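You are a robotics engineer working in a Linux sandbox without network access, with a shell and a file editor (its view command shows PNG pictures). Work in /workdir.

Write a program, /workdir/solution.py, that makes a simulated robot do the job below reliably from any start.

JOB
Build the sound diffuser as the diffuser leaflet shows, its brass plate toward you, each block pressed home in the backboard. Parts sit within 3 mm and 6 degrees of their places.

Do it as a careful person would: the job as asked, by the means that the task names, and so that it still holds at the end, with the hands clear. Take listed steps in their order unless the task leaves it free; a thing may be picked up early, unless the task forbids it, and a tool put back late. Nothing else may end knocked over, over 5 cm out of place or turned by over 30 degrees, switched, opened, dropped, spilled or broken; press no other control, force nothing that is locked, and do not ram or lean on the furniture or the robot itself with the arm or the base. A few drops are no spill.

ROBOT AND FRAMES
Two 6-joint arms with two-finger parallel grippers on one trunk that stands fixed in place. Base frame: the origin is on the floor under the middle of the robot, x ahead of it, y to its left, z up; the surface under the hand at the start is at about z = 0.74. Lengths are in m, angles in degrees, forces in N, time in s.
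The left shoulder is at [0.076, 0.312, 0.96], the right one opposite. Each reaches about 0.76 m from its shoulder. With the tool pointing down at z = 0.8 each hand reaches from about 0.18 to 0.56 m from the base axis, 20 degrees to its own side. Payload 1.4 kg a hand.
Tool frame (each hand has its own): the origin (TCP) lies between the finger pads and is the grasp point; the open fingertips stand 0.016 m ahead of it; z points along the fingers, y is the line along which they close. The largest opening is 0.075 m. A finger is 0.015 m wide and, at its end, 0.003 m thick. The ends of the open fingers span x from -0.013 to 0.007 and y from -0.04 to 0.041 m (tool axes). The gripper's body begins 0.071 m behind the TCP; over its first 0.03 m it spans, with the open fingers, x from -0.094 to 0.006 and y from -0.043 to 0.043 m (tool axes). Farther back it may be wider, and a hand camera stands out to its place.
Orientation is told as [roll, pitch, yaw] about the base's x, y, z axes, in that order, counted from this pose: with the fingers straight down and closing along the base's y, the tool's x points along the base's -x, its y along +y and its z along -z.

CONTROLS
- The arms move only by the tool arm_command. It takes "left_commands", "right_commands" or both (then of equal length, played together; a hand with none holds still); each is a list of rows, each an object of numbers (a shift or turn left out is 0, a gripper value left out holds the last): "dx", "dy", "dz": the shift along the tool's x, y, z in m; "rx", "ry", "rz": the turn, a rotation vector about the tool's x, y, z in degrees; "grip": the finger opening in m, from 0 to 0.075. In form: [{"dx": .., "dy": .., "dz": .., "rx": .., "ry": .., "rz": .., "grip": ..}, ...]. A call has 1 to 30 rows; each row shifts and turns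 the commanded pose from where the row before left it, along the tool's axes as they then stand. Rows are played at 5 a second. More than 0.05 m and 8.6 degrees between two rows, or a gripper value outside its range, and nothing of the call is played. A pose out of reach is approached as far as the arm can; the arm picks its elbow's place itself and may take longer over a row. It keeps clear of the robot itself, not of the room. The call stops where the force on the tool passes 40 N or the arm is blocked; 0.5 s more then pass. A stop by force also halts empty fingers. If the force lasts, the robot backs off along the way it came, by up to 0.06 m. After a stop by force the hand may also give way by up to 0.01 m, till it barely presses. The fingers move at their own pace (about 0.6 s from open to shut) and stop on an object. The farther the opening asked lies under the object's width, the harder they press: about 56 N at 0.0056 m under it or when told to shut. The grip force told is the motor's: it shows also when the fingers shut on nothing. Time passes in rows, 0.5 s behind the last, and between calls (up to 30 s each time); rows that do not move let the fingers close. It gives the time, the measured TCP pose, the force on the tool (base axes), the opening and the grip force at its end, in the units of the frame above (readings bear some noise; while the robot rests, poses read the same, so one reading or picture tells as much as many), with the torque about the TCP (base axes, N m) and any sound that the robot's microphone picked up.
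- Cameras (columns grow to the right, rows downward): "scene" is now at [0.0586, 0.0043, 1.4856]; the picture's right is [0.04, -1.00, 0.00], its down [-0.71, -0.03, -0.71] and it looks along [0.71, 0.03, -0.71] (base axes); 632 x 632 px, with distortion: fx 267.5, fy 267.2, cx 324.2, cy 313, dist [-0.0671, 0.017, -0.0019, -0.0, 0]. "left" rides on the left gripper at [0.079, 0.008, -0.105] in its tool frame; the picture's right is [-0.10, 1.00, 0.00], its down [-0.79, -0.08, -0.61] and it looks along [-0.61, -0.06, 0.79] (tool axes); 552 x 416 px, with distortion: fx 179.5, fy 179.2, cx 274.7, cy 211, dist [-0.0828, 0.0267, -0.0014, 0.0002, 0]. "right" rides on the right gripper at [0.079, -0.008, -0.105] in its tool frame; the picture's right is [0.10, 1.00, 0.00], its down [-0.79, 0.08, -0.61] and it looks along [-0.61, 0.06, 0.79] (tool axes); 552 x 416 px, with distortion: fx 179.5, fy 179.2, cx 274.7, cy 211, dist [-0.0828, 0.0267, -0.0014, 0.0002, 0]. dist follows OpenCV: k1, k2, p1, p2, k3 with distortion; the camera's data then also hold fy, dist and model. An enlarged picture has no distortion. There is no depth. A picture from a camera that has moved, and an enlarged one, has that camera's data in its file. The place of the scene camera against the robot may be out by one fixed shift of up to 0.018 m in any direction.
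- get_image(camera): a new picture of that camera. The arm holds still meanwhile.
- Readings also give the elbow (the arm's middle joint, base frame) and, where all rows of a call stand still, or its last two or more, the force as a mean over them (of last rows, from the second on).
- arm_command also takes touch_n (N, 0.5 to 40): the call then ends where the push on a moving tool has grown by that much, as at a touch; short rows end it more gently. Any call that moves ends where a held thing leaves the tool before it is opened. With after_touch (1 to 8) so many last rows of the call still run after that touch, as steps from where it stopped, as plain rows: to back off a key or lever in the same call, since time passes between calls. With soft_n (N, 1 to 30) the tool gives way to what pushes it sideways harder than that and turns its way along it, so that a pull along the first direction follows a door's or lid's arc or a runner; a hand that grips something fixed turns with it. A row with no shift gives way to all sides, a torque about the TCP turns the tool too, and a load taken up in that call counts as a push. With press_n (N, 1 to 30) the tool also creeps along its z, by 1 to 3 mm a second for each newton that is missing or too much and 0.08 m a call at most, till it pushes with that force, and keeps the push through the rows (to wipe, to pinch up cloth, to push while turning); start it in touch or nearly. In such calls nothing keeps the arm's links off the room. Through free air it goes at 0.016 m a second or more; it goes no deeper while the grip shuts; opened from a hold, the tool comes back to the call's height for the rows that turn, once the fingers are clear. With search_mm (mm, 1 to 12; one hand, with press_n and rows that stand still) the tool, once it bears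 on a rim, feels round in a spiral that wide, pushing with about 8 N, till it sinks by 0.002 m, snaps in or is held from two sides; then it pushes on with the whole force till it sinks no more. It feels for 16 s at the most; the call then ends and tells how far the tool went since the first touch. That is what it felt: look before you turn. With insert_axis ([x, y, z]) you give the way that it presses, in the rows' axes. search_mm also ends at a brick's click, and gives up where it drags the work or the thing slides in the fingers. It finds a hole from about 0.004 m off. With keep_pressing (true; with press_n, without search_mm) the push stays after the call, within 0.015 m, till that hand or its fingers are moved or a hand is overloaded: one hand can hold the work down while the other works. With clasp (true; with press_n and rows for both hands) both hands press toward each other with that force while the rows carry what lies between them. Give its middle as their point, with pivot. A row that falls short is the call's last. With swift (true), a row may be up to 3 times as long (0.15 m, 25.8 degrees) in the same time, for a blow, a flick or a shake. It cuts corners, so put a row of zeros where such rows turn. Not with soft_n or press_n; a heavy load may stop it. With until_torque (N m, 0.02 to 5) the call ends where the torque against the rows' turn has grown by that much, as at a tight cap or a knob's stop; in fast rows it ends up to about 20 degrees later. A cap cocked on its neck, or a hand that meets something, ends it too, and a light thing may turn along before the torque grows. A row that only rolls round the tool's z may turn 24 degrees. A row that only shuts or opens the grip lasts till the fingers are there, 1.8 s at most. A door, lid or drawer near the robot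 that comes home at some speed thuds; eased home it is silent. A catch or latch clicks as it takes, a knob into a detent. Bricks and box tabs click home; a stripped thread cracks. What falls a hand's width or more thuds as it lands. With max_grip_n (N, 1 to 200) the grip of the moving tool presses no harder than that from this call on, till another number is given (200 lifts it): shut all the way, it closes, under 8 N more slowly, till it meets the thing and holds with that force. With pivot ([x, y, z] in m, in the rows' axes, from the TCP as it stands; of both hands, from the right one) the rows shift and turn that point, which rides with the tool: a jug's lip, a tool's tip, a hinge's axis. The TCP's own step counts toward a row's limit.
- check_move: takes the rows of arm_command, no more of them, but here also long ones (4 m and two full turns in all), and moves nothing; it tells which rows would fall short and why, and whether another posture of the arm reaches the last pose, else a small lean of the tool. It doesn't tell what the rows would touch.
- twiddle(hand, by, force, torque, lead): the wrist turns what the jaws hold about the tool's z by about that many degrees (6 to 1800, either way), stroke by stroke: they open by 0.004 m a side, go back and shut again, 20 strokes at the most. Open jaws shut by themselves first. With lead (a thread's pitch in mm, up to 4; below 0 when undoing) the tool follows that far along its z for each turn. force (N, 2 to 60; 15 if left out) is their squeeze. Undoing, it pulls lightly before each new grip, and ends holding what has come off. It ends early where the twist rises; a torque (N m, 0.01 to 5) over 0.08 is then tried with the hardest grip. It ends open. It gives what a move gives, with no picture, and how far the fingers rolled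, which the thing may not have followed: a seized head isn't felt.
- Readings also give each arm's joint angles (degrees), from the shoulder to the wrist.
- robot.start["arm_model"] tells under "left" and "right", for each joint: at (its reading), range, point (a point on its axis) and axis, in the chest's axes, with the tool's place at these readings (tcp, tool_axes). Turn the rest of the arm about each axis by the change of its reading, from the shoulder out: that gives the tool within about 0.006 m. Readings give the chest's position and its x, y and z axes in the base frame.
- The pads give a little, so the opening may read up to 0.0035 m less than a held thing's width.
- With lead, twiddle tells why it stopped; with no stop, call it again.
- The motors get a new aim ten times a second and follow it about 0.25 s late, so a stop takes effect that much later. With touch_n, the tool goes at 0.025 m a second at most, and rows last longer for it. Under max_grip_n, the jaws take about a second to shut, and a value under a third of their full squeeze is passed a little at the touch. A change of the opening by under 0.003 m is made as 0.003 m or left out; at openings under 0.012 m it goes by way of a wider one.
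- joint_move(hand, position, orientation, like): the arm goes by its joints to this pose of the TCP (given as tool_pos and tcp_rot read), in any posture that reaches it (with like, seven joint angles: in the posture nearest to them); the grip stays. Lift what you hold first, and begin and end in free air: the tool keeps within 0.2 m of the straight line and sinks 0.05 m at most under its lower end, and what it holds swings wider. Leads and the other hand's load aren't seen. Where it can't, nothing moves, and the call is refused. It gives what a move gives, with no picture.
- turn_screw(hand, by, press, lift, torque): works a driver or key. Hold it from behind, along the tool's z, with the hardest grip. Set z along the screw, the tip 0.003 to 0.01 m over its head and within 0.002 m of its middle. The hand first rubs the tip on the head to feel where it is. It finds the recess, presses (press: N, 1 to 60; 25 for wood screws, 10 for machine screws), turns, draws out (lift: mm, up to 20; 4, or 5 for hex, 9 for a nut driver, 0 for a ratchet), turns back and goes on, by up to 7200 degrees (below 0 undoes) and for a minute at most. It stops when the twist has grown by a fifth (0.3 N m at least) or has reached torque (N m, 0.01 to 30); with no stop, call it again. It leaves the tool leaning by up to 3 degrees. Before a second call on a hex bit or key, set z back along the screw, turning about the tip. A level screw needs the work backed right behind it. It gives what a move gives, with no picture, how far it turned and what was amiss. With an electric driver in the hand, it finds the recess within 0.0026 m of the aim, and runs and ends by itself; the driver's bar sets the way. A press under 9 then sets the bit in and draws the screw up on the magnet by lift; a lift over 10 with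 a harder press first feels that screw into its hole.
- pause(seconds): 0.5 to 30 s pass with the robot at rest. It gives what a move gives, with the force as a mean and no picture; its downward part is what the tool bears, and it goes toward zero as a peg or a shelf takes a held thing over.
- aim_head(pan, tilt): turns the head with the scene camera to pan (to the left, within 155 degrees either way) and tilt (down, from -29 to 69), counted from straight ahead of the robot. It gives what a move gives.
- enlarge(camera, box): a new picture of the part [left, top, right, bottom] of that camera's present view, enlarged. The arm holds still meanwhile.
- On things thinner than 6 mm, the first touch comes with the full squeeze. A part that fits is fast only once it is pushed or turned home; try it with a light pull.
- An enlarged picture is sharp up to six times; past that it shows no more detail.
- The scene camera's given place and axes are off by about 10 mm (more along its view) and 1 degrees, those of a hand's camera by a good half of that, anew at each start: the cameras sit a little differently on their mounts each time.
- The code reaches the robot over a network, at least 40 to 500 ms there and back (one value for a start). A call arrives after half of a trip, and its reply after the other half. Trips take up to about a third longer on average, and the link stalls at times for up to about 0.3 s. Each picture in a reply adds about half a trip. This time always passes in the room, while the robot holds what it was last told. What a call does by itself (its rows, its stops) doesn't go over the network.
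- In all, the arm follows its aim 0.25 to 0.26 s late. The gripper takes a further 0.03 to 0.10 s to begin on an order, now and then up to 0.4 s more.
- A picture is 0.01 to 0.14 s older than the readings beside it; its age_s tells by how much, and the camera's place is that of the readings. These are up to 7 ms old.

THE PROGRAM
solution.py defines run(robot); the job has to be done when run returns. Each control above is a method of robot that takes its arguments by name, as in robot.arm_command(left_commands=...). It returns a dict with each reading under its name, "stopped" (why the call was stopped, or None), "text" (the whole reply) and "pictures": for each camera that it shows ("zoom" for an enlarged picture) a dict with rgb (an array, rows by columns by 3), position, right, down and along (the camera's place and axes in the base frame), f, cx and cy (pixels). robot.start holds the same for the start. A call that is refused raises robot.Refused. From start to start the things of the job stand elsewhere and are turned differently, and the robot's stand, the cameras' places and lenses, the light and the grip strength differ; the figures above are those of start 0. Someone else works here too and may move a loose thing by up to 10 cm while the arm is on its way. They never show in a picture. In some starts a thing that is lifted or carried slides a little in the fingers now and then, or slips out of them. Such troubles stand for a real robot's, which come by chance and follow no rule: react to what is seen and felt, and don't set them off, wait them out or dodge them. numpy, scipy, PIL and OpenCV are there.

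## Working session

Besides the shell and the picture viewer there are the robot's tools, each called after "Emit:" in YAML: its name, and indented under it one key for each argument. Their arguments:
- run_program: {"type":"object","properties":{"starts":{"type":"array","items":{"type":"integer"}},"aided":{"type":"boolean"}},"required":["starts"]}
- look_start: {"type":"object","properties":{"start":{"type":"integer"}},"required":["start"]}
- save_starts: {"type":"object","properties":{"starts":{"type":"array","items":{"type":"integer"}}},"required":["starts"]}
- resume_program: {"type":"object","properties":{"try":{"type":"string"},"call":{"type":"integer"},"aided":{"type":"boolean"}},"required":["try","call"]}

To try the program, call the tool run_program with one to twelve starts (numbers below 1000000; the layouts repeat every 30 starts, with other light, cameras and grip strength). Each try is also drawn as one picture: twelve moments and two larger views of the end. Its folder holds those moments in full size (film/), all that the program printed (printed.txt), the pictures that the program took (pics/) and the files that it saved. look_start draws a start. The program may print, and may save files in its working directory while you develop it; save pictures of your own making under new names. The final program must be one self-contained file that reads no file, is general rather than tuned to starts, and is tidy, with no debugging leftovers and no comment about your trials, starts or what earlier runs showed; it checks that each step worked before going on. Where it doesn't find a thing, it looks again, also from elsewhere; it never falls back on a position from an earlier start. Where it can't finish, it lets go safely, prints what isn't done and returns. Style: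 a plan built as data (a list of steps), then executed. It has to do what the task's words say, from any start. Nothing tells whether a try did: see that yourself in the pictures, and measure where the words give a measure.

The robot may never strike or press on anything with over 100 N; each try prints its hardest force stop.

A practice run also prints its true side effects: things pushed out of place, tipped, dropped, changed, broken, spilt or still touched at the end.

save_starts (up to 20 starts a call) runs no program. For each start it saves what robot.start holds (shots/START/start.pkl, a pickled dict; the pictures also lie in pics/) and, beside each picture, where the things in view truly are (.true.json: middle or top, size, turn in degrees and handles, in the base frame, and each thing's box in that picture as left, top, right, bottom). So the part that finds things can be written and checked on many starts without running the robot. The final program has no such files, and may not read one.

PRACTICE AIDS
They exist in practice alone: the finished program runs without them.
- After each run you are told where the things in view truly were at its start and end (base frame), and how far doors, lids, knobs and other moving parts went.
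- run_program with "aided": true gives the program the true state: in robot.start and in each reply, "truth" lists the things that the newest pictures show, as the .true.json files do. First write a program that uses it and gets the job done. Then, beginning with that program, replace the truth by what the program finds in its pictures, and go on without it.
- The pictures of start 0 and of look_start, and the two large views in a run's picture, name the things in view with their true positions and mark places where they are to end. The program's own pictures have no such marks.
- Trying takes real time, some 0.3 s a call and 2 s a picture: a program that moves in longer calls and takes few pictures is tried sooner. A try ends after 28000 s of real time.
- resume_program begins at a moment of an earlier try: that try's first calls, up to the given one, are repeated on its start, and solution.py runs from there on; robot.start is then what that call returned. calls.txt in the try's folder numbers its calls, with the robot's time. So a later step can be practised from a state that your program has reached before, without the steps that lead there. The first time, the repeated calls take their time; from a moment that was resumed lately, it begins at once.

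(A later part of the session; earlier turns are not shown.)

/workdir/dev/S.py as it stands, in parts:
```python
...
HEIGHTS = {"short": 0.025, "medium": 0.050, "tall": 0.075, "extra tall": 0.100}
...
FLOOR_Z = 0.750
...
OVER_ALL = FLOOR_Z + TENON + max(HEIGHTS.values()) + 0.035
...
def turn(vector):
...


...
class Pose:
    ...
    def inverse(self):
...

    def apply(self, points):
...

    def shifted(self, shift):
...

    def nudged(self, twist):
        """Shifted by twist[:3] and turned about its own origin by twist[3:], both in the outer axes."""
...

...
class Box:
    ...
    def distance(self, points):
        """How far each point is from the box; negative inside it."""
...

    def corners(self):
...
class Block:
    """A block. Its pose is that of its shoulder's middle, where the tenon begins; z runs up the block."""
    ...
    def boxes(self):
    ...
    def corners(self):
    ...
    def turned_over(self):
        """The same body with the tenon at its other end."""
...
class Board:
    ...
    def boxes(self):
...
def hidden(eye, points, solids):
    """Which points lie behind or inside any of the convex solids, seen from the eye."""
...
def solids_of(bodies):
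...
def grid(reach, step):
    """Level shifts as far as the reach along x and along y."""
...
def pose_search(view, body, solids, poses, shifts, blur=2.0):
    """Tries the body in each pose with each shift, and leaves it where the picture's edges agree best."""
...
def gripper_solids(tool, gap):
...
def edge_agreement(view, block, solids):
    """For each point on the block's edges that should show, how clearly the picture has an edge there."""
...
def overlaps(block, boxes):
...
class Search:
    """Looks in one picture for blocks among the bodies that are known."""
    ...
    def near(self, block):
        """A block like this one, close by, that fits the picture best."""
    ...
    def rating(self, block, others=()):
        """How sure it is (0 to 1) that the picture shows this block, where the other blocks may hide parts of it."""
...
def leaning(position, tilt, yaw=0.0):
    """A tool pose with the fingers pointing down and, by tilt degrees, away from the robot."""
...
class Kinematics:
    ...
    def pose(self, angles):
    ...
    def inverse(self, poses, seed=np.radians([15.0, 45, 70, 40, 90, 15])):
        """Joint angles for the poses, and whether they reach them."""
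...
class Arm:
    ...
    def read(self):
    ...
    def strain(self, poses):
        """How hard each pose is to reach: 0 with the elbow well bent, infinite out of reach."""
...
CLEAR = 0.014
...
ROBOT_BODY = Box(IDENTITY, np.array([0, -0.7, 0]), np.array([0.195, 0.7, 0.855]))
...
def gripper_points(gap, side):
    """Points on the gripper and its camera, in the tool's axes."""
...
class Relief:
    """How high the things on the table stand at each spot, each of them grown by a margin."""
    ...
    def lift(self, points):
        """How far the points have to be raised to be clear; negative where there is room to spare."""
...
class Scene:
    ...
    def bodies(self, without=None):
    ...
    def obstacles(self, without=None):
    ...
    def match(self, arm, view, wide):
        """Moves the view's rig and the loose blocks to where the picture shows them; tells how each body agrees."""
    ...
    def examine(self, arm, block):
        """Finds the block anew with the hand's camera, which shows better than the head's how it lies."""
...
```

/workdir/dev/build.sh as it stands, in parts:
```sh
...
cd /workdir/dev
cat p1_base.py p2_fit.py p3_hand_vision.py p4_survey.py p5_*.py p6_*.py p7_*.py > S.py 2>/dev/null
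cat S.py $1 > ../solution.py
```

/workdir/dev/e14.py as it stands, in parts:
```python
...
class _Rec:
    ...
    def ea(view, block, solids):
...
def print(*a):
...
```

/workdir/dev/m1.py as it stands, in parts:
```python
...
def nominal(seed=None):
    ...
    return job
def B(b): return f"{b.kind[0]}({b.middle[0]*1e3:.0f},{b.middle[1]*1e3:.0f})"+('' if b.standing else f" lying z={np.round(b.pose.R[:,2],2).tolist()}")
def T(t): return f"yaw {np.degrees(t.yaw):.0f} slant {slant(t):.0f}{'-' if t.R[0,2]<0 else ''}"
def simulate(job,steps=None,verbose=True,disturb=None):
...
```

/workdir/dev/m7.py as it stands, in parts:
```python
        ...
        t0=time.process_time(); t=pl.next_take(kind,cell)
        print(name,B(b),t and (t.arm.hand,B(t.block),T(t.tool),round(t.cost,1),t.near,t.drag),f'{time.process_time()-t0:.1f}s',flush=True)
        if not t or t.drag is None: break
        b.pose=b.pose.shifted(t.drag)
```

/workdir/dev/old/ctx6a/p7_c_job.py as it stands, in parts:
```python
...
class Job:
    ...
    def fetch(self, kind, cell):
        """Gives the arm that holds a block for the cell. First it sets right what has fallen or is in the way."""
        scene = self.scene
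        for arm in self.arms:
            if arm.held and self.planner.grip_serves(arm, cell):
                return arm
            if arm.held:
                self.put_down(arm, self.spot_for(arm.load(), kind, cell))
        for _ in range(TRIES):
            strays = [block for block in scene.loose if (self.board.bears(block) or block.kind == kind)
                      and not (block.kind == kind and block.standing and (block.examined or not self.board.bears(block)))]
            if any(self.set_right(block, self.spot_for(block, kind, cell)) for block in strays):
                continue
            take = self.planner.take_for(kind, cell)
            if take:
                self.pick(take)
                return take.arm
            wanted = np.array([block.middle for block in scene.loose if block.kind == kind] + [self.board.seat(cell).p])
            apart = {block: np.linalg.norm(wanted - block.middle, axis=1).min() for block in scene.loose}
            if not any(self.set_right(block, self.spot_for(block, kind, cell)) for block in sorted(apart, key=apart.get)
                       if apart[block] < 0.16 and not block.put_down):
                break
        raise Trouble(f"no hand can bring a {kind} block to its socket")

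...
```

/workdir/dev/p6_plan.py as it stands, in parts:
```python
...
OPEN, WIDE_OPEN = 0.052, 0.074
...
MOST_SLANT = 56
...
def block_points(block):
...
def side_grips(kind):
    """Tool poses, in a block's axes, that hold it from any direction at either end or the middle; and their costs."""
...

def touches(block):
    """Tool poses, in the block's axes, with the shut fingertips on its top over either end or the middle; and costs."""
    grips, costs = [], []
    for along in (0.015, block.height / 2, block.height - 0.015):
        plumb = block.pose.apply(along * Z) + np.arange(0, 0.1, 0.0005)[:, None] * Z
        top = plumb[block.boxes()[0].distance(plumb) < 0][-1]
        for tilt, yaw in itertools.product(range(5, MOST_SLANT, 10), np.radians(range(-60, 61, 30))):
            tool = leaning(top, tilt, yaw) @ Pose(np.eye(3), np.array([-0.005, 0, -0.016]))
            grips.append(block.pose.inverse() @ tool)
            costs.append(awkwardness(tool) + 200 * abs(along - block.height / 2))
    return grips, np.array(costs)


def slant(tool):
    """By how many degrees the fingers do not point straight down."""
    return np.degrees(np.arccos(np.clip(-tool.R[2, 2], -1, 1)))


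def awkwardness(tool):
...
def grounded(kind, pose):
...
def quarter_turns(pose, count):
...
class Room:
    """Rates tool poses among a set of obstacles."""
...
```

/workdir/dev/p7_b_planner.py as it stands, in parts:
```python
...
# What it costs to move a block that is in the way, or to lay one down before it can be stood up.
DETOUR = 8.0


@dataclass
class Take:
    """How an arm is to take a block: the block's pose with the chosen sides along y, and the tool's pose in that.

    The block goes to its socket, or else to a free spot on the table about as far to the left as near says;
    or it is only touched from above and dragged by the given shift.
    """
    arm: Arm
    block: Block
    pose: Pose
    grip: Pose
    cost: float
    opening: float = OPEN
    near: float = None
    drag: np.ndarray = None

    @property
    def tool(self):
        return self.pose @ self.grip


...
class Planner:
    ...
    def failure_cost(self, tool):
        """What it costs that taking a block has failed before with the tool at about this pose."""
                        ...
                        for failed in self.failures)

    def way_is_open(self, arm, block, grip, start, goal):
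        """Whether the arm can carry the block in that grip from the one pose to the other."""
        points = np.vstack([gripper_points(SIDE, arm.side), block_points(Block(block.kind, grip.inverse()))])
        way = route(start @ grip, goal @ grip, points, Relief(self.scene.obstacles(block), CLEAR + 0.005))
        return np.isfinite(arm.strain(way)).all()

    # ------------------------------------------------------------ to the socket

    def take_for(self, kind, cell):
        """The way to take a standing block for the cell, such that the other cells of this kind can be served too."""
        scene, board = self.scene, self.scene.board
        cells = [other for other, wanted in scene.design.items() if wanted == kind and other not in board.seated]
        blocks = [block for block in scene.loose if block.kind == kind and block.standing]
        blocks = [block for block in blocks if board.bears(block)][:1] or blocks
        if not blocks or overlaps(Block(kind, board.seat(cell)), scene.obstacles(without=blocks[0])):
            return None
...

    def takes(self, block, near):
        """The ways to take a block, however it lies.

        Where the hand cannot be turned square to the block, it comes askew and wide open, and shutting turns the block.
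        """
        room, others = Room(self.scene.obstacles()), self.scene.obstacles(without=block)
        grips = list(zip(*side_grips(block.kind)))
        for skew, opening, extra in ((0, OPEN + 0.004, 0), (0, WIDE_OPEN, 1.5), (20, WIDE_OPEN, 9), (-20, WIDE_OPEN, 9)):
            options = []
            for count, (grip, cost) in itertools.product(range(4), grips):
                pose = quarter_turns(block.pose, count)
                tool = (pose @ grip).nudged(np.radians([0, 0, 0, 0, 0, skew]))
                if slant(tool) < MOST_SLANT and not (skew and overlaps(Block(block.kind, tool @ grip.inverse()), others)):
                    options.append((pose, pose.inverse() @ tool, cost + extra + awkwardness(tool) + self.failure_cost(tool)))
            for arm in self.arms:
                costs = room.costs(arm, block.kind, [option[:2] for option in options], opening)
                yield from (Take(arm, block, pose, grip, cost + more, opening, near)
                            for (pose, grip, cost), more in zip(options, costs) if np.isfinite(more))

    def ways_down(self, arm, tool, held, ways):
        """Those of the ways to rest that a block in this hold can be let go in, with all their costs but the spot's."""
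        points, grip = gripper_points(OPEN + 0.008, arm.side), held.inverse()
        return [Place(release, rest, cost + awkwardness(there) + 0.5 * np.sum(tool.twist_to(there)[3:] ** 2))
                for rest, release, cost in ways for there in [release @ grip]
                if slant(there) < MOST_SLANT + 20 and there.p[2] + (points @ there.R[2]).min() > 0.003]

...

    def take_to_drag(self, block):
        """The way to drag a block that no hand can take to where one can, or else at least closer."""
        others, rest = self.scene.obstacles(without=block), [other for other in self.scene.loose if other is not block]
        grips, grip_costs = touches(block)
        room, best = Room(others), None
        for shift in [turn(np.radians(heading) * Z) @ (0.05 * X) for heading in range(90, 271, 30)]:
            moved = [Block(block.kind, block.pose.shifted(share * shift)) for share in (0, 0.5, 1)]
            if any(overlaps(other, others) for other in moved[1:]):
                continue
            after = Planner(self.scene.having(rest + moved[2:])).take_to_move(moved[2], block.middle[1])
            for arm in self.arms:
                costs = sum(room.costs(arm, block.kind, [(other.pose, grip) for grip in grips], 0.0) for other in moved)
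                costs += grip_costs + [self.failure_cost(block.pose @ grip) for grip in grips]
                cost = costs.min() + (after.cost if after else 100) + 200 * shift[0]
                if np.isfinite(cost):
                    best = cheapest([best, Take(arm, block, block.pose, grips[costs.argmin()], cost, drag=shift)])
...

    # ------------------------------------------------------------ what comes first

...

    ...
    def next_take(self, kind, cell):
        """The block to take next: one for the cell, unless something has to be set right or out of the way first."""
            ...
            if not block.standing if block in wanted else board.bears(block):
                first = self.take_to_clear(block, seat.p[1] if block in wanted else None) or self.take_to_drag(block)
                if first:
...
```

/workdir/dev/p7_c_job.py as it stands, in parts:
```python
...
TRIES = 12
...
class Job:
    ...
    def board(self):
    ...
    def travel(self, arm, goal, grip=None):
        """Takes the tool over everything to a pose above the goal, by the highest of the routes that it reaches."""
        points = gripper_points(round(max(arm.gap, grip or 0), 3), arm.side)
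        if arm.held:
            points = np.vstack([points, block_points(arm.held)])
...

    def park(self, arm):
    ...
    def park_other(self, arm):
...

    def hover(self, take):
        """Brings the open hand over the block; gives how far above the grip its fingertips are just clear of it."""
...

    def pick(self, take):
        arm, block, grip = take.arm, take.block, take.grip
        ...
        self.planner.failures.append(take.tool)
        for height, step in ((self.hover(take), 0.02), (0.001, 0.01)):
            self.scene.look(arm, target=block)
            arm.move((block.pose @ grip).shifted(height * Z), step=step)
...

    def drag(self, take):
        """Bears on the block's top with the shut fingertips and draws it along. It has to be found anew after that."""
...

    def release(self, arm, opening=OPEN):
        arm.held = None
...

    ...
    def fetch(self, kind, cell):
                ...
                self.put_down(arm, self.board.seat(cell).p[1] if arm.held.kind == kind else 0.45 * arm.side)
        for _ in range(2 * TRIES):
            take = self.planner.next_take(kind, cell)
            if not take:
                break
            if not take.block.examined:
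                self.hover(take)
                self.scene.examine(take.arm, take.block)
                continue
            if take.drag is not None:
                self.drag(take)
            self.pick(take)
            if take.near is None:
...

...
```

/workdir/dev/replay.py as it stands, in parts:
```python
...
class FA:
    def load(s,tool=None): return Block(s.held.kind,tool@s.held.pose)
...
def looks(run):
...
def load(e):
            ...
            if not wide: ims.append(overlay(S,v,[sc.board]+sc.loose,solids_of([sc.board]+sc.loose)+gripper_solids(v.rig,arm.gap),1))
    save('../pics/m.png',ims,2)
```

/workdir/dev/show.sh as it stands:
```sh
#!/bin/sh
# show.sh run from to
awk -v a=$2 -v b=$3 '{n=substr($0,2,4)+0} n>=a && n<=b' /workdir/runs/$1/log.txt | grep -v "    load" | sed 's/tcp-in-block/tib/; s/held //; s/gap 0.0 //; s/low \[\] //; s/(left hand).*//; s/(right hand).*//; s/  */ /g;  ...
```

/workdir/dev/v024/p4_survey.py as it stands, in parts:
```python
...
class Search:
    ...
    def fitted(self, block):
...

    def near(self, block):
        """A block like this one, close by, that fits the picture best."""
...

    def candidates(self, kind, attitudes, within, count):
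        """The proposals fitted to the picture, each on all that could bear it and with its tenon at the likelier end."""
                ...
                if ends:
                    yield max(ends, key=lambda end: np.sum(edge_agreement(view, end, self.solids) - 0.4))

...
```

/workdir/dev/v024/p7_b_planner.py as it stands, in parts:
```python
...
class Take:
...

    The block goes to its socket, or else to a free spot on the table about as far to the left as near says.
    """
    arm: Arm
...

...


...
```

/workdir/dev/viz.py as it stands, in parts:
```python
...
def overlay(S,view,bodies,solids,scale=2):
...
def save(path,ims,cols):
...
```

```bash
cd /workdir/dev; export OMP_NUM_THREADS=1 OPENBLAS_NUM_THREADS=1; cat viz.py | head -30; python3 replay.py 027_start5:236 027_start5:252 027_start2:270 027_start2:296; ./show.sh 027_start5 256 294 200 | grep -v '  look\|  move\|  push' | head -40
```

```text
import numpy as np, cv2
def overlay(S,view,bodies,solids,scale=2):
    im=cv2.resize(np.clip(255*(view.rgb/255)**0.7,0,255).astype(np.uint8),None,fx=scale,fy=scale,interpolation=cv2.INTER_CUBIC)
    for b in bodies:
        pts=S.edge_points(view,b,solids)
        if not len(pts): continue
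        w,px,n,sg=S.projected_edges(view,b.pose,pts)
        off,wt=S.find_edges(view,px,n,sg,1.5)
        for p,k in zip(px,wt):
            cv2.circle(im,(int(round(((p[0]+.5)*scale-.5)*16)),int(round(((p[1]+.5)*scale-.5)*16))),int(20*scale/2+4),(0,255,0) if k>0.4 else (255,255,0),-1,cv2.LINE_AA,4)
    return im
def save(path,ims,cols):
    h=max(i.shape[0] for i in ims);w=max(i.shape[1] for i in ims)
    rows=(len(ims)+cols-1)//cols
    W=np.zeros((rows*h,cols*w,3),np.uint8)
    for k,i in enumerate(ims): W[k//cols*h:k//cols*h+i.shape[0],k%cols*w:k%cols*w+i.shape[1]]=i
    cv2.imwrite(path,W[...,::-1])
027_start5:236 False 0.83 [('backboard', 229, 0.82), ('short block', 32, 0.93)] [17.31 -2.52 -5.28  0.8   3.42  2.16]
027_start5:236 True 0.83 [('backboard', 229, 0.82), ('short block', 32, 0.93)] [17.31 -2.53 -5.28  0.81  3.42  2.16]
027_start5:252 False 0.73 [('short block', 7, 0.73)] [47.1  -8.27  0.84 -0.35 -0.25  0.59]
027_start5:252 True 0.73 [('short block', 7, 0.73)] [47.1  -8.27  0.84 -0.35 -0.25  0.59]
027_start2:270 False 0.62 [('backboard', 270, 0.56), ('tall block', 15, 0.94), ('tall block', 10, 0.89), ('medium block', 13, 0.78), ('short block', 17, 0.88), ('short block', 15, 0.6)] [12.38 14.2  -3.3  -0.61  1.67 -1.02]
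027_start2:270 True 0.62 [('backboard', 270, 0.56), ('tall block', 15, 0.94), ('tall block', 10, 0.89), ('medium block', 13, 0.78), ('short block', 17, 0.88), ('short block', 15, 0.6)] [12.38 14.2  -3.3  -0.61  1.67 -1.02]
027_start2:296 False 0.85 [('backboard', 80, 0.92), ('tall block', 18, 0.93), ('tall block', 17, 0.94), ('medium block', 14, 0.87), ('medium block', 33, 0.57), ('short block', 17, 0.89), ('tall block', 41, 0.91), ('short block', 13, 0.95), ('short block', 25, 0.47), ('extra tall block', 61, 0.93)] [ 7.15  9.24 -4.29 -0.9   1.53 -1.41]
027_start2:296 True 0.85 [('backboard', 80, 0.92), ('tall block', 18, 0.93), ('tall block', 17, 0.94), ('medium block', 14, 0.87), ('medium block', 33, 0.57), ('short block', 17, 0.89), ('tall block', 41, 0.91), ('short block', 13, 0.95), ('short block', 25, 0.47), ('extra tall block', 61, 0.93)] [ 7.15  9.24 -4.29 -0.9   1.53 -1.41]
[256 477.8] move left 1 to [375.8 434.4 805.4] miss [-2.5 -3. -3.7] F [0.1 0.4 0.6] gap 0.0565 
[257 477.8] look left 0.1s sup 0.85 n 131 err [25.1 -9.4 -0.8] [-0.7 -0.6 0.8] 
[258 480.2] move left 1 to [375.6 434.6 765.6] miss [-4.4 -2. -4.2] F [0.2 0.5 1.7] gap 0.0565 
[259 482.4] move left 1 to [375.6 434.6 764.6] miss [6.9 4.5 5.3] F [-0.4 0.4 -1.2] gap 0.0565 
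[260 484.6] move left 1 to [375.6 434.6 764.6] miss [-2.3 0.6 -2.2] F [0.4 0. 1.7] gap 0.0565 
[261 486.2] grip 0.0 0.0395 51.3 F [0.4 -0.9 2.9]
[261 486.2] put_down
[261 486.2] place_for 0.1s ('e', 381, -41, 752, 60) yaw 60 slant 45 z [-0.36, -0.62, -0.7] cost 3.9
[262 487.6] move left 1 to [373.3 435.6 776.5] miss [7.6 4.3 7.1] F [0.5 -0.8 -2.2] gap 0.0395 off [-59.9 399.6 10.4] rot [1.6 -91.6 0.1] tib [2.8 -0. 57.2]
[263 493.1] move left 8 to [382.1 -38.8 834.2] miss [3.6 -0.8 -1. ] F [-2.2 1.4 -1.4] gap 0.0395 off [-111.9 1. 4. ] rot [-0.3 -1.7 59.4] tib [2.8 -0. 57.2]
[265 495.3] move left 1 to [382.5 -37.4 819. ] miss [1. -1.4 1.1] F [0.3 -0.4 -0.7] gap 0.0395 off [-116.3 -0.5 -8.9] rot [-0.2 0.4 60.1] tib [4.2 0.4 57. ]
[266 497.1] move left 1 to [382.5 -37.4 806. ] miss [0.8 -0.9 0.1] F [-0.4 -0.2 -0.2] gap 0.0395 off [-116.1 -0. -22.8] rot [-0.4 0.1 60.2] tib [4.2 0.4 57. ]
[267 498.3] grip 0.06 0.0605 0.2 F [0.5 -0.9 0.7]
[267 498.3] put at ('e', 381, -41, 752, 60)
[267 498.3] choose ('extra tall', (1, 1)) 0.2s left ('e', 381, -41, 752, 60) yaw -30 slant 40 z [0.56, -0.32, -0.77] tib [-5. 0. 90.] open 0.052 cost 4.4 near None
[268 500.2] move left 1 to [383.4 -38.2 897. ] miss [3.5 -1.6 4.2] F [-1.1 0.4 -1. ] gap 0.0605 
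[269 505.2] move left 4 to [376.3 -38.7 899.7] miss [-1.5 0.3 0.9] F [1.4 -1.8 0.5] gap 0.0525 
[270 505.2] ODD extra tall block [0.367, -0.03, 0.796] yaw -31.0 tilt 180
[270 505.2] look left 0.1s sup 0.77 n 360 err [28. -6.5 -1.5] [0.3 -0.1 0. ] 
[270 505.2] find_loose 1.2s [('e', 386, -34, 752, 69)]
[270 505.2] examine 1.3s ('e', 381, -41, 752, 60) -> ('e', 386, -34, 752, 69) 
[270 505.2] choose ('extra tall', (1, 1)) 0.2s left ('e', 386, -34, 752, 69) yaw -21 slant 40 z [0.6, -0.23, -0.77] tib [-5. 0. 90.] open 0.052 cost 3.8 near None
[270 505.2] pick
[271 508.5] move left 1 to [381.7 -32.4 899.7] miss [0. -0.2 -1.4] F [-0.8 2.3 0.3] gap 0.0525 
[272 508.5] look left 0.2s sup 0.83 n 389 err [27.7 -7.6 1.2] [0.4 0. 0.1] 
[273 510.5] move left 1 to [382.3 -33.7 877.7] miss [-1.2 2.5 -3.2] F [-0.3 -0.3 0.7] gap 0.0525 
[274 510.5] look left 0.1s sup 0.80 n 368 err [27.8 -8.2 2.2] [0.5 0.3 0.3] 
[275 512.8] move left 1 to [382. -34.3 843. ] miss [-0.4 0.9 -1.3] F [0.1 0.7 0.3] gap 0.0525 
[276 514.5] grip 0.0 0.0397 50.3 F [0.6 0.1 1. ]
[276 514.5] lower
[277 515.7] move left 1 to [382. -34.5 856.1] miss [1.5 -0.8 0.7] F [0.7 -0.9 -2.2] gap 0.0397 off [-109.3 5.3 -5.3] rot [-0.1 -0.3 -19.7] tib [-4.9 -0. 90.1]
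[278 518.5] move left 2 to [5.349e+02 -6.000e-01 9.878e+02] miss [2.9 0.2 4.3] F [-2.7 1.6 -2.3] gap 0.0397 off [4.3 -0.6 130. ] rot [-0.5 -0.9 -0.1] tib [-4.9 -0. 90.1]
[279 518.5] LOAD 0.84 tib change [0.6 0.8 9.2] [0.2 -0.9 -0.6]
[279 518.5] look left 0.2s sup 0.87 n 163 err [26.2 -10.7 0.1] [0.2 -0. -0.7] off [1.1 -2.4 118.4] rot [-0.5 -0.9 -0.5] tib [-4.3 0.8 99.2]
[280 521.4] move left 1 to [5.338e+02 2.000e-01 9.182e+02] miss [-0.6 1.8 -2.5] F [-0.3 -0.6 0. ] gap 0.0397 off [-2.4 2. 44.5] rot [0.1 0.1 0.1] tib [-4.3 0.8 99.2]
[281 521.4] look left 0.2s sup 0.89 n 232 err [26.5 -10.9 -0. ] [0.2 -0.1 -0.5] off [-3.6 2.2 45.5] rot [0.1 0.2 -0. ] tib [-2.5 0.9 98.4]
[282 523.4] move left 1 to [5.356e+02 3.000e-01 9.004e+02] miss [-2.3 -2. 0.8] F [0.3 0.5 -0.3] gap 0.0397 off [-3.9 -2.1 30.8] rot [-0. -0. -0.2] tib [-2.5 0.9 98.4]
[283 523.4] look left 0.2s sup 0.89 n 247 err [28. -7.8 0.1] [0.2 -0.2 -0.2] off [0.6 0.2 32.2] rot [-0.2 -1.5 0.4] tib [-1.6 0.8 98. ]
[284 525.6] move left 1 to [5.365e+02 2.000e-01 8.870e+02] miss [1.7 -0.3 2.3] F [-2.4 1.8 -1. ] gap 0.0397 off [0.8 -0.2 19.4] rot [0. -0.5 0.1] tib [-1.6 0.8 98. ]
[285 525.6] look left 0.2s sup 0.90 n 267 err [26.2 -10.3 -0.3] [0.2 -0.2 -0.4] off [-0.3 -2.6 19.7] rot [0.2 -0.6 0.2] tib [-1.3 0.8 97.9]
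```

View /workdir/pics/m.png

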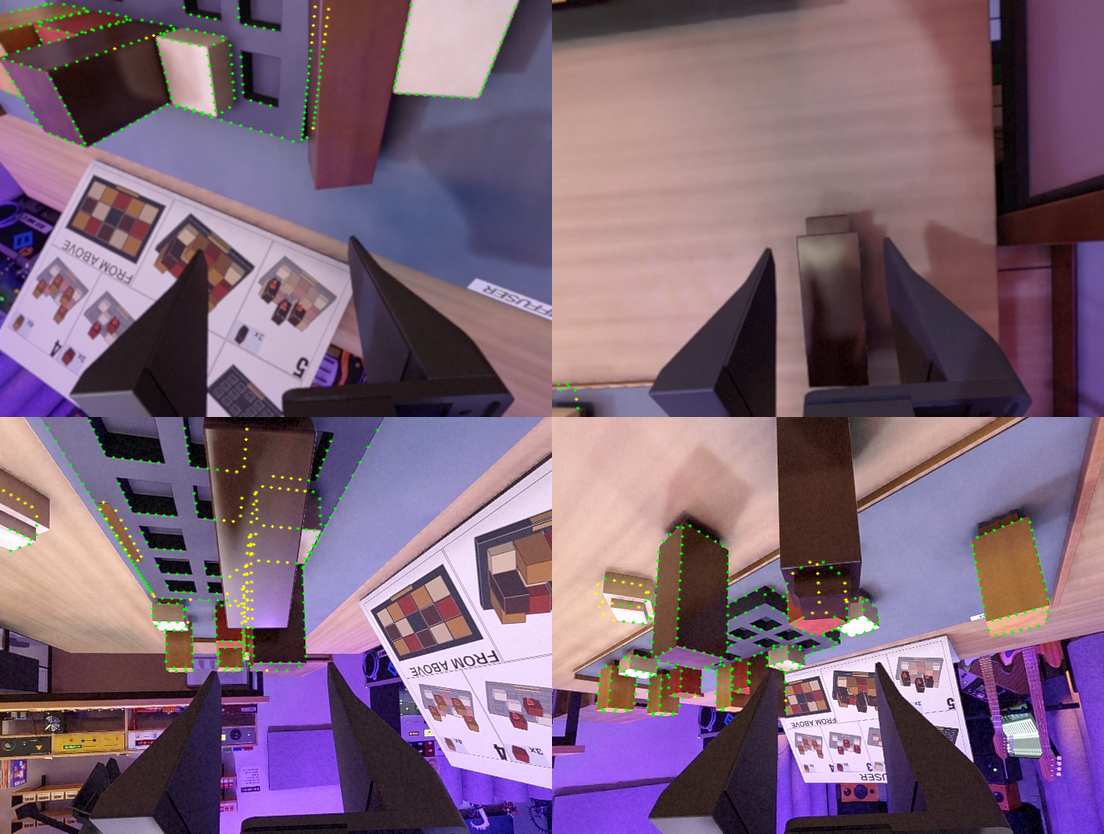

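```bash
cd /workdir/dev; export OMP_NUM_THREADS=1 OPENBLAS_NUM_THREADS=1; cat > r4.py <<'E'
from replay import *
ims=[]
for a,mid,z,kind in (('027_start5:252',(382,439,760),(1,0,0),'extra tall'),('027_start2:296',(372,209,802),None,'extra tall'),('027_start5:270',(381,-41,802),None,'extra tall')):
    run,n=a.split(':'); e=next(e for e in looks(run) if e['n']==int(n)); sc,arm,v=load(e)
    if z is None: sc.match(arm,v,False)
    R=turn(np.pi/2*Y) if z else turn(np.radians(60)*Z)
    like=Block(kind,Pose(R,np.array(mid)/1e3-R[:,2]*.05))
    se=Search(v,sc.bodies(),gripper_solids(v.rig,arm.gap),sc.reference)
    over=like.turned_over(); over.pose=over.pose.shifted((like.corners()[:,2].min()-over.corners()[:,2].min())*Z)
    for b in (like,over):
        t=se.near(b); ea=edge_agreement(v,t,se.solids)
        print(a,t.middle*1e3,t.pose.R[:,2],len(ea),'mean',ea.mean().round(2),'sum-.4',(ea-.4).sum().round(1),'rating',round(se.rating(t),2))
        ims.append(overlay(S,v,[t],se.solids+solids_of([t]),1))
save('../pics/m.png',ims,2)
E
python3 r4.py
```

```text
027_start5:252 [389.64 437.68 760.  ] [ 1.   -0.03  0.  ] 60 mean 0.68 sum-.4 16.7 rating 0.46
027_start5:252 [388.27 437.58 760.  ] [-1.    0.02 -0.  ] 53 mean 0.65 sum-.4 13.2 rating 0.43
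027_start2:296 [374.75 211.37 802.  ] [0. 0. 1.] 60 mean 0.59 sum-.4 11.7 rating 0.47
027_start2:296 [379.04 210.16 789.7 ] [ 0. -0. -1.] 72 mean 0.78 sum-.4 27.6 rating 0.62
027_start5:270 [386.37 -33.98 802.  ] [0. 0. 1.] 59 mean 0.74 sum-.4 20.0 rating 0.56
027_start5:270 [387.93 -38.4  789.7 ] [ 0. -0. -1.] 75 mean 0.77 sum-.4 28.1 rating 0.61
```

View /workdir/pics/m.png

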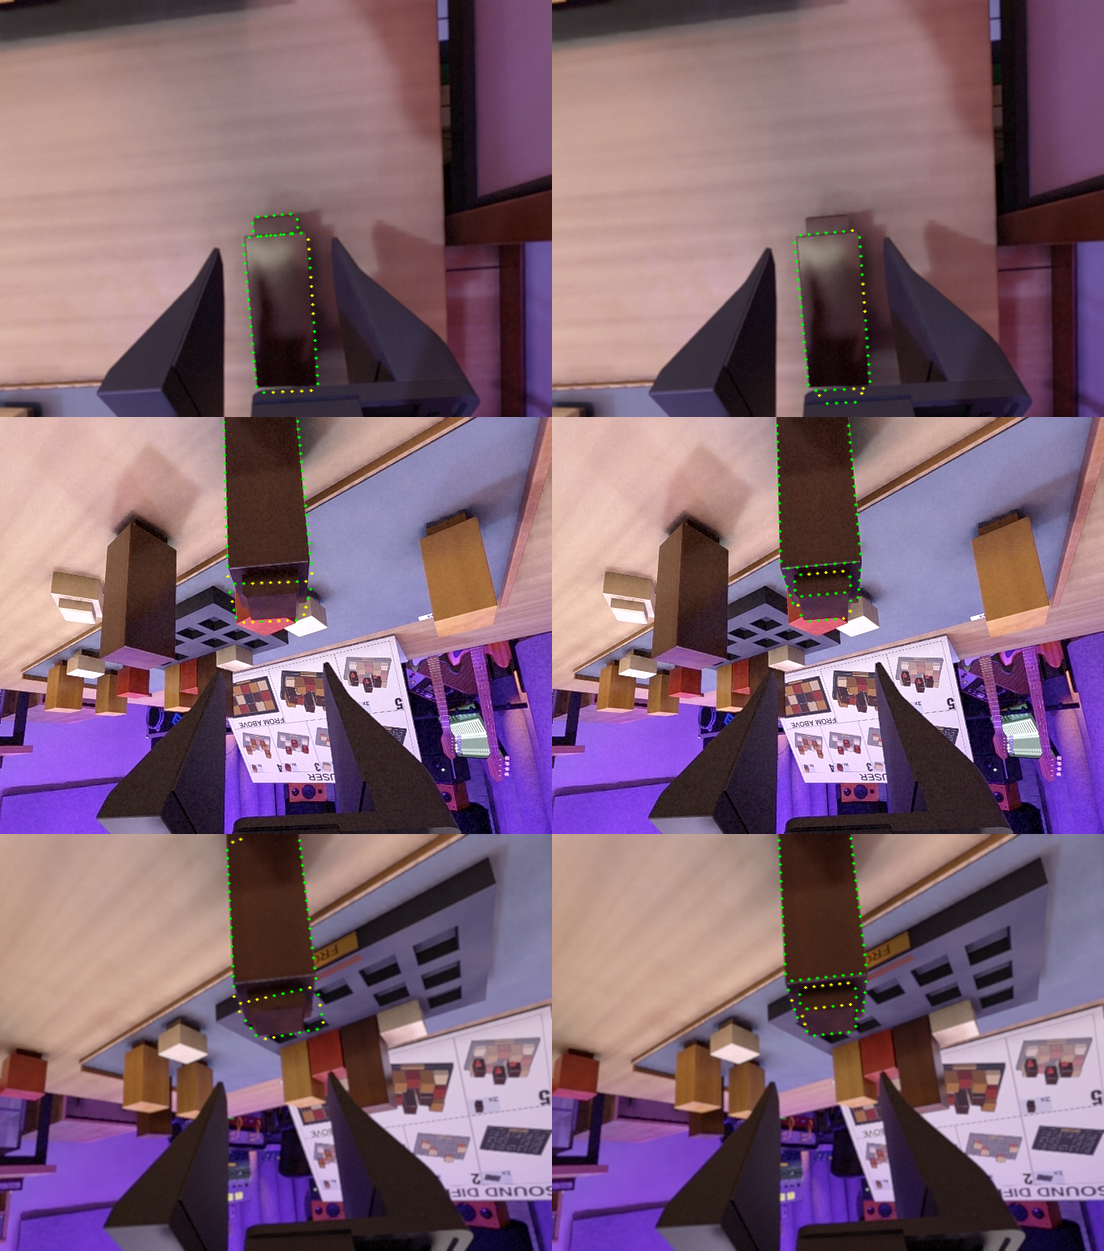

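```bash
cd /workdir/dev; python3 - <<'E'
import re
def sub(f,a,b):
    s=open(f).read(); assert s.count(a)==1,(f,a,s.count(a)); open(f,'w').write(s.replace(a,b))
def cut(f,a,b,new=''):
    s=open(f).read(); i=s.index(a); j=s.index(b,i); open(f,'w').write(s[:i]+new+s[j:])
cut('p7_c_job.py','    def drag(self, take):','    def release(')
sub('p7_c_job.py',"""            if take.drag is not None:
                self.drag(take)
""","")
sub('p7_b_planner.py',"""about as far to the left as near says;
    or it is only touched from above and dragged by the given shift.
""","""about as far to the left as near says.
""")
sub('p7_b_planner.py',"    drag: np.ndarray = None\n","")
cut('p7_b_planner.py','    def take_to_drag(','    # ------------------------------------------------------------ what comes first')
sub('p7_b_planner.py'," or self.take_to_drag(block)","")
cut('p6_plan.py','def touches(','def slant(')
cut('p7_b_planner.py','    def takes(self','    def ways_down(','''    def takes(self, block, near):
        """The ways to take a block, however it lies.

        Where there is no room to come square to the block, the hand comes askew, and shutting it turns the block.
        """
        room, others = Room(self.scene.obstacles()), self.scene.obstacles(without=block)
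        grips = list(zip(*side_grips(block.kind)))
        approaches = [(0, Z, OPEN + 0.004, 0), (0, Z, WIDE_OPEN, 1.5)]
        approaches += [(skew, axis, opening, 9) for skew in (-20, 20)
                       for axis, opening in ((Z, WIDE_OPEN), (block.pose.R[:, 2], OPEN + 0.012))]
        for skew, axis, opening, extra in approaches:
            options = []
            for count, (grip, cost) in itertools.product(range(4), grips):
                pose = quarter_turns(block.pose, count)
                tool = (pose @ grip).nudged(np.r_[0, 0, 0, np.radians(skew) * axis])
                if slant(tool) < MOST_SLANT and not (skew and overlaps(Block(block.kind, tool @ grip.inverse()), others)):
                    options.append((pose, pose.inverse() @ tool, cost + extra + awkwardness(tool) + self.failure_cost(tool)))
            for arm in self.arms:
                costs = room.costs(arm, block.kind, [option[:2] for option in options], opening)
                yield from (Take(arm, block, pose, grip, cost + more, opening, near)
                            for (pose, grip, cost), more in zip(options, costs) if np.isfinite(more))

''')
E
cat > m8.py <<'E'
from m1 import *
rng=np.random.default_rng(int(sys.argv[1])); ok=0
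for trial in range(int(sys.argv[2])):
    job=nominal(); sc=job.scene; pl=job.planner
    order=[(kind,cell) for kind in HEIGHTS for cell in sorted(sc.design) if sc.design[cell]==kind]
    n=rng.integers(2,14); simulate(job,steps=n); kind,cell=order[n]; take=pl.take_for(kind,cell); b=take.block; home=b.pose
    while True:
        front=rng.random()<.2; side=np.sign(home.p[1]); yaw=np.radians(rng.normal(0,6))+np.pi*rng.integers(2)+front*np.pi/2
        R=turn(yaw*Z)@turn(np.pi/2*Y); xy=np.array([.39,rng.uniform(-.13,.06)]) if front else np.array([np.clip(home.p[0]+rng.normal(0,.04),.44,.62),-.035+side*.16])
        b.pose=grounded(kind,Pose(R,-R[:,2]*b.height/2)).shifted(np.r_[xy,FLOOR_Z]); way=X if front else -side*Y
        gap=rng.uniform(0.0005,.004)
        for _ in range(150):
            if sc.board.boxes()[0].distance(block_points(b)).min()<gap: break
            b.pose=b.pose.shifted(.0005*way)
        if min(box.distance(block_points(b)).min() for box in sc.obstacles(b) if box.pose is not sc.tray.pose)>0: break
    head=f'{trial} step {n} {B(b)}'
    r=simulate(job,steps=n+1,verbose=False); ok+=r[0]; print(head,r[0],'moves',r[1],f'worst {r[2]:.0f}s', '|', (r[3] or [''])[0][:170],flush=True)
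print(ok)
E
./build.sh tail.py; export OMP_NUM_THREADS=1 OPENBLAS_NUM_THREADS=1; python3 m8.py 1 14 > o1.txt & python3 m8.py 2 14 > o2.txt; wait; cat o1.txt o2.txt | sed 's/lying z=//g'
```

```text
0 step 7 t(458,105) [-1.0, -0.03, 0.0] True moves 1 worst 3s |   7 tall (0, 0) left t(458,105) [-1.0, -0.03, 0.0] yaw 2 slant 45 open 0.055999999999999994 cost 10.0 2.7s -> t(363,25) yaw 60 slant 45- cost 3.7 0.1s
1 step 12 e(545,107) [1.0, 0.06, 0.0] True moves 2 worst 3s |   12 extra tall (1, 1) left e(545,107) [1.0, 0.06, 0.0] yaw 3 slant 32 open 0.064 cost 25.4 1.8s -> e(363,205) [1.0, 0.0, 0.0] yaw -0 slant 25 cost 7.0 13
2 step 12 e(523,109) [-1.0, 0.08, 0.0] True moves 1 worst 2s |   12 extra tall (1, 1) left e(523,109) [-1.0, 0.08, 0.0] yaw -4 slant 40 open 0.064 cost 19.6 2.0s -> e(363,25) yaw 60 slant 55- cost 4.7 0.1s
3 step 3 s(422,-91) [0.03, 1.0, 0.0] True moves 1 worst 1s |   3 short (2, 4) right s(422,-91) [0.03, 1.0, 0.0] yaw 88 slant 32 open 0.064 cost 21.0 1.5s -> s(363,-95) yaw 30 slant 56 cost 4.8 0.1s
4 step 2 s(490,109) [-0.99, -0.14, 0.0] True moves 2 worst 2s |   2 short (2, 0) left s(490,109) [-0.99, -0.14, 0.0] yaw 8 slant 5 open 0.055999999999999994 cost 19.5 1.3s -> s(363,205) [-1.0, 0.0, 0.0] yaw -0 slant 5 
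5 step 3 s(459,-178) [-1.0, 0.04, 0.0] True moves 2 worst 2s |   3 short (2, 4) right s(459,-178) [-1.0, 0.04, 0.0] yaw -3 slant 5 open 0.055999999999999994 cost 18.5 1.5s -> s(363,-155) [-1.0, 0.0, 0.0] yaw -0 slant 
6 step 7 t(417,18) [-0.12, -0.99, 0.0] True moves 2 worst 4s |   7 tall (0, 0) right t(417,18) [-0.12, -0.99, 0.0] yaw 83 slant 5 open 0.055999999999999994 cost 21.1 4.0s -> t(363,-155) [-1.0, 0.0, 0.0] yaw -0 slant 5
7 step 11 e(420,-43) [-0.05, -1.0, 0.0] True moves 1 worst 2s |   11 extra tall (0, 2) right e(420,-43) [-0.05, -1.0, 0.0] yaw -93 slant 25 open 0.055999999999999994 cost 22.5 2.0s -> e(363,-35) yaw -30 slant 61 cost 5.9 0.2s
8 step 7 t(507,109) [-1.0, 0.07, 0.0] True moves 1 worst 2s |   7 tall (0, 0) left t(507,109) [-1.0, 0.07, 0.0] yaw -4 slant 25 open 0.055999999999999994 cost 20.5 2.3s -> t(363,85) yaw 60 slant 60- cost 7.7 0.1s
9 step 8 t(440,-177) [-1.0, -0.0, 0.0] True moves 1 worst 3s |   8 tall (0, 4) right t(440,-177) [-1.0, -0.0, 0.0] yaw 0 slant 45 open 0.055999999999999994 cost 5.6 3.3s -> t(363,-95) yaw -60 slant 45- cost 3.7 0.1s
10 step 2 s(479,105) [-1.0, 0.09, 0.0] True moves 2 worst 2s |   2 short (2, 0) left s(479,105) [-1.0, 0.09, 0.0] yaw -5 slant 5 open 0.055999999999999994 cost 21.5 1.3s -> s(363,205) [-1.0, 0.0, 0.0] yaw 0 slant 5 co
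11 step 7 t(509,109) [1.0, 0.1, 0.0] True moves 2 worst 3s |   7 tall (0, 0) left t(509,109) [1.0, 0.1, 0.0] yaw 5 slant 32 open 0.064 cost 23.0 1.9s -> t(363,145) [1.0, 0.0, 0.0] yaw 0 slant 25 cost 7.3 14.9s
12 step 9 t(419,7) [-0.03, 1.0, 0.0] True moves 2 worst 3s |   9 tall (2, 1) right t(419,7) [-0.03, 1.0, 0.0] yaw 92 slant 5- open 0.055999999999999994 cost 22.2 3.3s -> t(363,-215) [1.0, 0.0, 0.0] yaw -0 slant 5 co
13 step 13 e(540,-178) [1.0, 0.02, 0.0] True moves 2 worst 3s |   13 extra tall (1, 4) right e(540,-178) [1.0, 0.02, 0.0] yaw 1 slant 25 open 0.055999999999999994 cost 24.9 2.0s -> e(363,-215) [1.0, 0.0, 0.0] yaw 0 sla
14
0 step 12 e(440,108) [1.0, -0.04, 0.0] True moves 2 worst 3s |   12 extra tall (1, 1) left e(440,108) [1.0, -0.04, 0.0] yaw -2 slant 5 open 0.055999999999999994 cost 9.9 2.3s -> e(363,205) [1.0, 0.0, 0.0] yaw 0 slant 
1 step 11 e(417,-78) [0.08, -1.0, 0.0] True moves 1 worst 2s |   11 extra tall (0, 2) right e(417,-78) [0.08, -1.0, 0.0] yaw -85 slant 25- open 0.055999999999999994 cost 22.1 2.0s -> e(363,-35) yaw -30 slant 61 cost 5.8 0.1s
2 step 5 m(421,-3) [-0.03, -1.0, 0.0] True moves 2 worst 4s |   5 medium (1, 0) right m(421,-3) [-0.03, -1.0, 0.0] yaw 88 slant 5 open 0.055999999999999994 cost 21.4 4.2s -> m(363,-155) [-1.0, 0.0, 0.0] yaw 0 slant 5
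3 step 4 m(615,-176) [-1.0, 0.06, 0.0] True moves 1 worst 4s |   4 medium (0, 3) right m(615,-176) [-1.0, 0.06, 0.0] yaw -4 slant 45 open 0.055999999999999994 cost 7.3 3.7s -> m(363,-95) yaw -90 slant 38 cost 5.2 0.1s
4 step 5 m(466,106) [1.0, 0.03, 0.0] True moves 2 worst 3s |   5 medium (1, 0) left m(466,106) [1.0, 0.03, 0.0] yaw 2 slant 15 open 0.055999999999999994 cost 21.0 2.0s -> m(363,145) [1.0, 0.0, 0.0] yaw -0 slant 15 c
5 step 12 e(461,112) [-0.99, 0.17, 0.0] True moves 1 worst 3s |   12 extra tall (1, 1) left e(461,112) [-0.99, 0.17, 0.0] yaw -10 slant 45 open 0.055999999999999994 cost 5.7 3.3s -> e(363,25) yaw 60 slant 45- cost 3.8 0.1s
6 step 13 e(539,-182) [0.99, 0.11, 0.0] True moves 2 worst 3s |   13 extra tall (1, 4) right e(539,-182) [0.99, 0.11, 0.0] yaw 6 slant 25 open 0.055999999999999994 cost 22.9 2.4s -> e(363,-215) [1.0, 0.0, 0.0] yaw -0 s
7 step 7 t(465,107) [1.0, 0.09, 0.0] True moves 2 worst 3s |   7 tall (0, 0) left t(465,107) [1.0, 0.09, 0.0] yaw 5 slant 25 open 0.055999999999999994 cost 20.9 2.8s -> t(363,145) [1.0, 0.0, 0.0] yaw -0 slant 20 cos
8 step 7 t(467,109) [-1.0, 0.08, 0.0] True moves 1 worst 3s |   7 tall (0, 0) left t(467,109) [-1.0, 0.08, 0.0] yaw -5 slant 45 open 0.055999999999999994 cost 13.5 2.9s -> t(363,25) yaw 60 slant 45- cost 3.8 0.1s
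9 step 9 t(535,-179) [0.99, 0.14, 0.0] True moves 2 worst 3s |   9 tall (2, 1) right t(535,-179) [0.99, 0.14, 0.0] yaw 8 slant 25 open 0.055999999999999994 cost 23.3 2.0s -> t(363,-215) [1.0, 0.0, 0.0] yaw 0 slant 20 
10 step 8 t(499,-176) [-1.0, -0.02, 0.0] True moves 1 worst 2s |   8 tall (0, 4) right t(499,-176) [-1.0, -0.02, 0.0] yaw 1 slant 25 open 0.055999999999999994 cost 20.5 2.2s -> t(363,-95) yaw -60 slant 55- cost 7.7 0.1s
11 step 10 t(519,-176) [-1.0, -0.03, 0.0] True moves 1 worst 2s |   10 tall (2, 3) right t(519,-176) [-1.0, -0.03, 0.0] yaw 2 slant 25 open 0.055999999999999994 cost 20.4 2.0s -> t(363,-95) yaw -60 slant 55- cost 7.6 0.1s
12 step 13 e(419,-126) [0.02, 1.0, 0.0] True moves 2 worst 3s |   13 extra tall (1, 4) right e(419,-126) [0.02, 1.0, 0.0] yaw -91 slant 5 open 0.055999999999999994 cost 16.3 3.0s -> e(363,-215) [-1.0, 0.0, 0.0] yaw 0 s
13 step 6 m(578,-182) [0.97, -0.25, 0.0] True moves 2 worst 3s |   6 medium (2, 2) right m(578,-182) [0.97, -0.25, 0.0] yaw -35 slant 35 open 0.074 cost 20.1 2.4s -> m(363,-455) [1.0, 0.0, 0.0] yaw -0 slant 35 cost 10.5
14
```

```bash
cd /workdir/dev; python3 - <<'E'
import re
def sub(f,a,b):
    s=open(f).read(); assert s.count(a)==1,(f,a,s.count(a)); open(f,'w').write(s.replace(a,b))
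def cut(f,a,b,new=''):
    s=open(f).read(); i=s.index(a); j=s.index(b,i); open(f,'w').write(s[:i]+new+s[j:])
cut('p4_survey.py','    def near(self, block):','    def candidates(','''    def likelier(self, ends):
        """Of one body with its tenon at either end, the one that the picture shows."""
        return max(ends, key=lambda end: np.sum(edge_agreement(self.view, end, self.solids) - 0.4))

    def near(self, block):
        """A block like this one, close by and either way round, that fits the picture best."""
        ends = [Block(block.kind, block.pose), block.turned_over()]
        for end in ends:
            pose = end.pose.shifted((block.corners()[:, 2].min() - end.corners()[:, 2].min()) * Z)
            pose_search(self.view, end, self.solids, [pose], grid(0.0121, 0.0015))
            self.fitted(end)
        return self.likelier(ends)

''')
sub('p4_survey.py',"yield max(ends, key=lambda end: np.sum(edge_agreement(view, end, self.solids) - 0.4))","yield self.likelier(ends)")
sub('p7_b_planner.py',"""    # ------------------------------------------------------------ to the socket
""",'''    def viewpoint(self, block):
        """The arm, and the pose of its tool, whose camera shows the whole block with the least in the way."""
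        solids, points = solids_of(self.scene.bodies(without=block)), block_points(block)
        tools = [leaning(block.middle, tilt, np.radians(yaw)) @ Pose(np.eye(3), -IN_FULL_VIEW)
                 for tilt in (10, 25, 40) for yaw in range(-60, 61, 30)]
        tools = [tool.shifted(max(OVER_ALL - tool.p[2], 0) * Z) for tool in tools
                 if Relief([ROBOT_BODY], CLEAR).lift(tool.apply(gripper_points(WIDE_OPEN, 0))) < 0]
        options = [(strain + awkwardness(tool) + 20 * hidden((tool @ arm.mount).p, points, solids).mean(), arm, tool)
                   for arm in self.arms for tool, strain in zip(tools, arm.strain(tools))]
        return min(options, key=lambda option: option[0])[1:]

    # ------------------------------------------------------------ to the socket
''')
sub('p7_b_planner.py',"""DETOUR = 8.0
""","""DETOUR = 8.0
# The point, in the tool's axes, about which the hand's camera sees a whole block clear of the fingers.
IN_FULL_VIEW = np.array([0.016, 0, 0.15])
""")
cut('p7_c_job.py','    def hover(self, take):','    def pick(','''    def examine_new_blocks(self):
        """Takes a close look at each block that has fallen or been moved."""
        for block in [block for block in self.scene.loose if not block.examined]:
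            arm, tool = self.planner.viewpoint(block)
            self.park_other(arm)
            self.travel(arm, tool, grip=WIDE_OPEN)
            self.scene.examine(arm, block)

''')
sub('p7_c_job.py',"""        for height, step in ((self.hover(take), 0.02), (0.001, 0.01)):
""","""        clear = block.corners()[:, 2].max() - take.tool.p[2] + 0.026
        self.park_other(arm)
        self.travel(arm, take.tool.shifted((clear + 0.022) * Z), grip=take.opening)
        for height, step in ((clear, 0.02), (0.001, 0.01)):
""")
sub('p7_c_job.py',"""        for _ in range(2 * TRIES):
            take = self.planner.next_take(kind, cell)
            if not take:
                break
            if not take.block.examined:
                self.hover(take)
                self.scene.examine(take.arm, take.block)
                continue
""","""        for _ in range(TRIES):
            self.examine_new_blocks()
            take = self.planner.next_take(kind, cell)
            if not take:
                break
""")
sub('p7_c_job.py',"""        points = gripper_points(round(max(arm.gap, grip or 0), 3), arm.side)
""","""        if abs(goal.yaw - arm.tool.yaw) > np.radians(150):
            self.park(arm)
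        points = gripper_points(round(max(arm.gap, grip or 0), 3), arm.side)
""")
E
sed -i 's/,t.near,t.drag)/,t.near,t.opening)/; s/if not t or t.drag is None: break/break/' m7.py
./build.sh tail.py; export OMP_NUM_THREADS=1 OPENBLAS_NUM_THREADS=1; python3 m7.py; cat > m9.py <<'E'
from m1 import *
job=nominal(); sc=job.scene; pl=job.planner
for mid,axis in (((.598,-.174),4),((.53,.105),0),((.62,-.03),90),((.67,-.25),90),((.36,.44),0),((.36,0),0),((.27,-.2),0),((.22,.1),0),((.72,.11),0),((.57,.22),90)):
    R=turn(np.radians(axis)*Z)@turn(np.pi/2*Y); b=Block('extra tall',grounded('extra tall',Pose(R,-R[:,2]*.05)).shifted(np.r_[mid,FLOOR_Z]))
    t0=time.process_time(); arm,tool=pl.viewpoint(b); print(mid,arm.hand,tool.p.round(3),T(tool),arm.strain([tool]),round(time.process_time()-t0,2))
E
python3 m9.py
```

```text
026/10 e(598,-174) lying z=[1.0, 0.07, 0.0] ('right', 'e(598,-174) lying z=[1.0, 0.07, 0.0]', 'yaw 4 slant 40', np.float64(26.1), np.float64(-0.11900000000000001), 0.064) 2.0s
left flush e(530,105) lying z=[1.0, 0.0, 0.0] None 1.6s
behind e(620,-30) lying z=[0.0, 1.0, 0.0] ('right', 'e(510,-365)', 'yaw 7 slant 40', np.float64(3.9), None, 0.052) 1.8s
behind2 m(620,-30) lying z=[0.0, 1.0, 0.0] ('right', 'm(530,-215)', 'yaw -1 slant 35', np.float64(2.3), None, 0.052) 2.3s
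far e(670,-250) lying z=[0.0, 1.0, 0.0] None 2.3s
far t(670,250) lying z=[1.0, 0.0, 0.0] ('left', 'e(610,220)', 'yaw 2 slant 35', np.float64(2.3), np.float64(0.45), 0.055999999999999994) 7.3s
front e(420,-30) lying z=[0.0, 1.0, 0.0] None 1.6s
(0.598, -0.174) right [ 0.5 -0.2  0.9] yaw -0 slant 25 [0.] 0.05
(0.53, 0.105) left [0.5 0.1 0.9] yaw -0 slant 25 [0.] 0.05
(0.62, -0.03) right [ 0.6 -0.1  0.9] yaw 60 slant 40 [0.1] 0.05
(0.67, -0.25) right [ 0.6 -0.2  0.9] yaw -30 slant 40 [0.] 0.05
(0.36, 0.44) left [0.3 0.4 0.9] yaw -0 slant 10 [0.] 0.05
(0.36, 0) left [0.3 0.  0.9] yaw -0 slant 10 [0.] 0.05
(0.27, -0.2) right [ 0.3 -0.2  0.9] yaw -0 slant 10 [0.] 0.05
(0.22, 0.1) left [0.2 0.1 0.9] yaw -0 slant 10 [0.] 0.05
(0.72, 0.11) left [0.6 0.2 0.9] yaw -30 slant 40 [1.5] 0.05
(0.57, 0.22) left [0.5 0.3 0.9] yaw -60 slant 25 [0.2] 0.05
```

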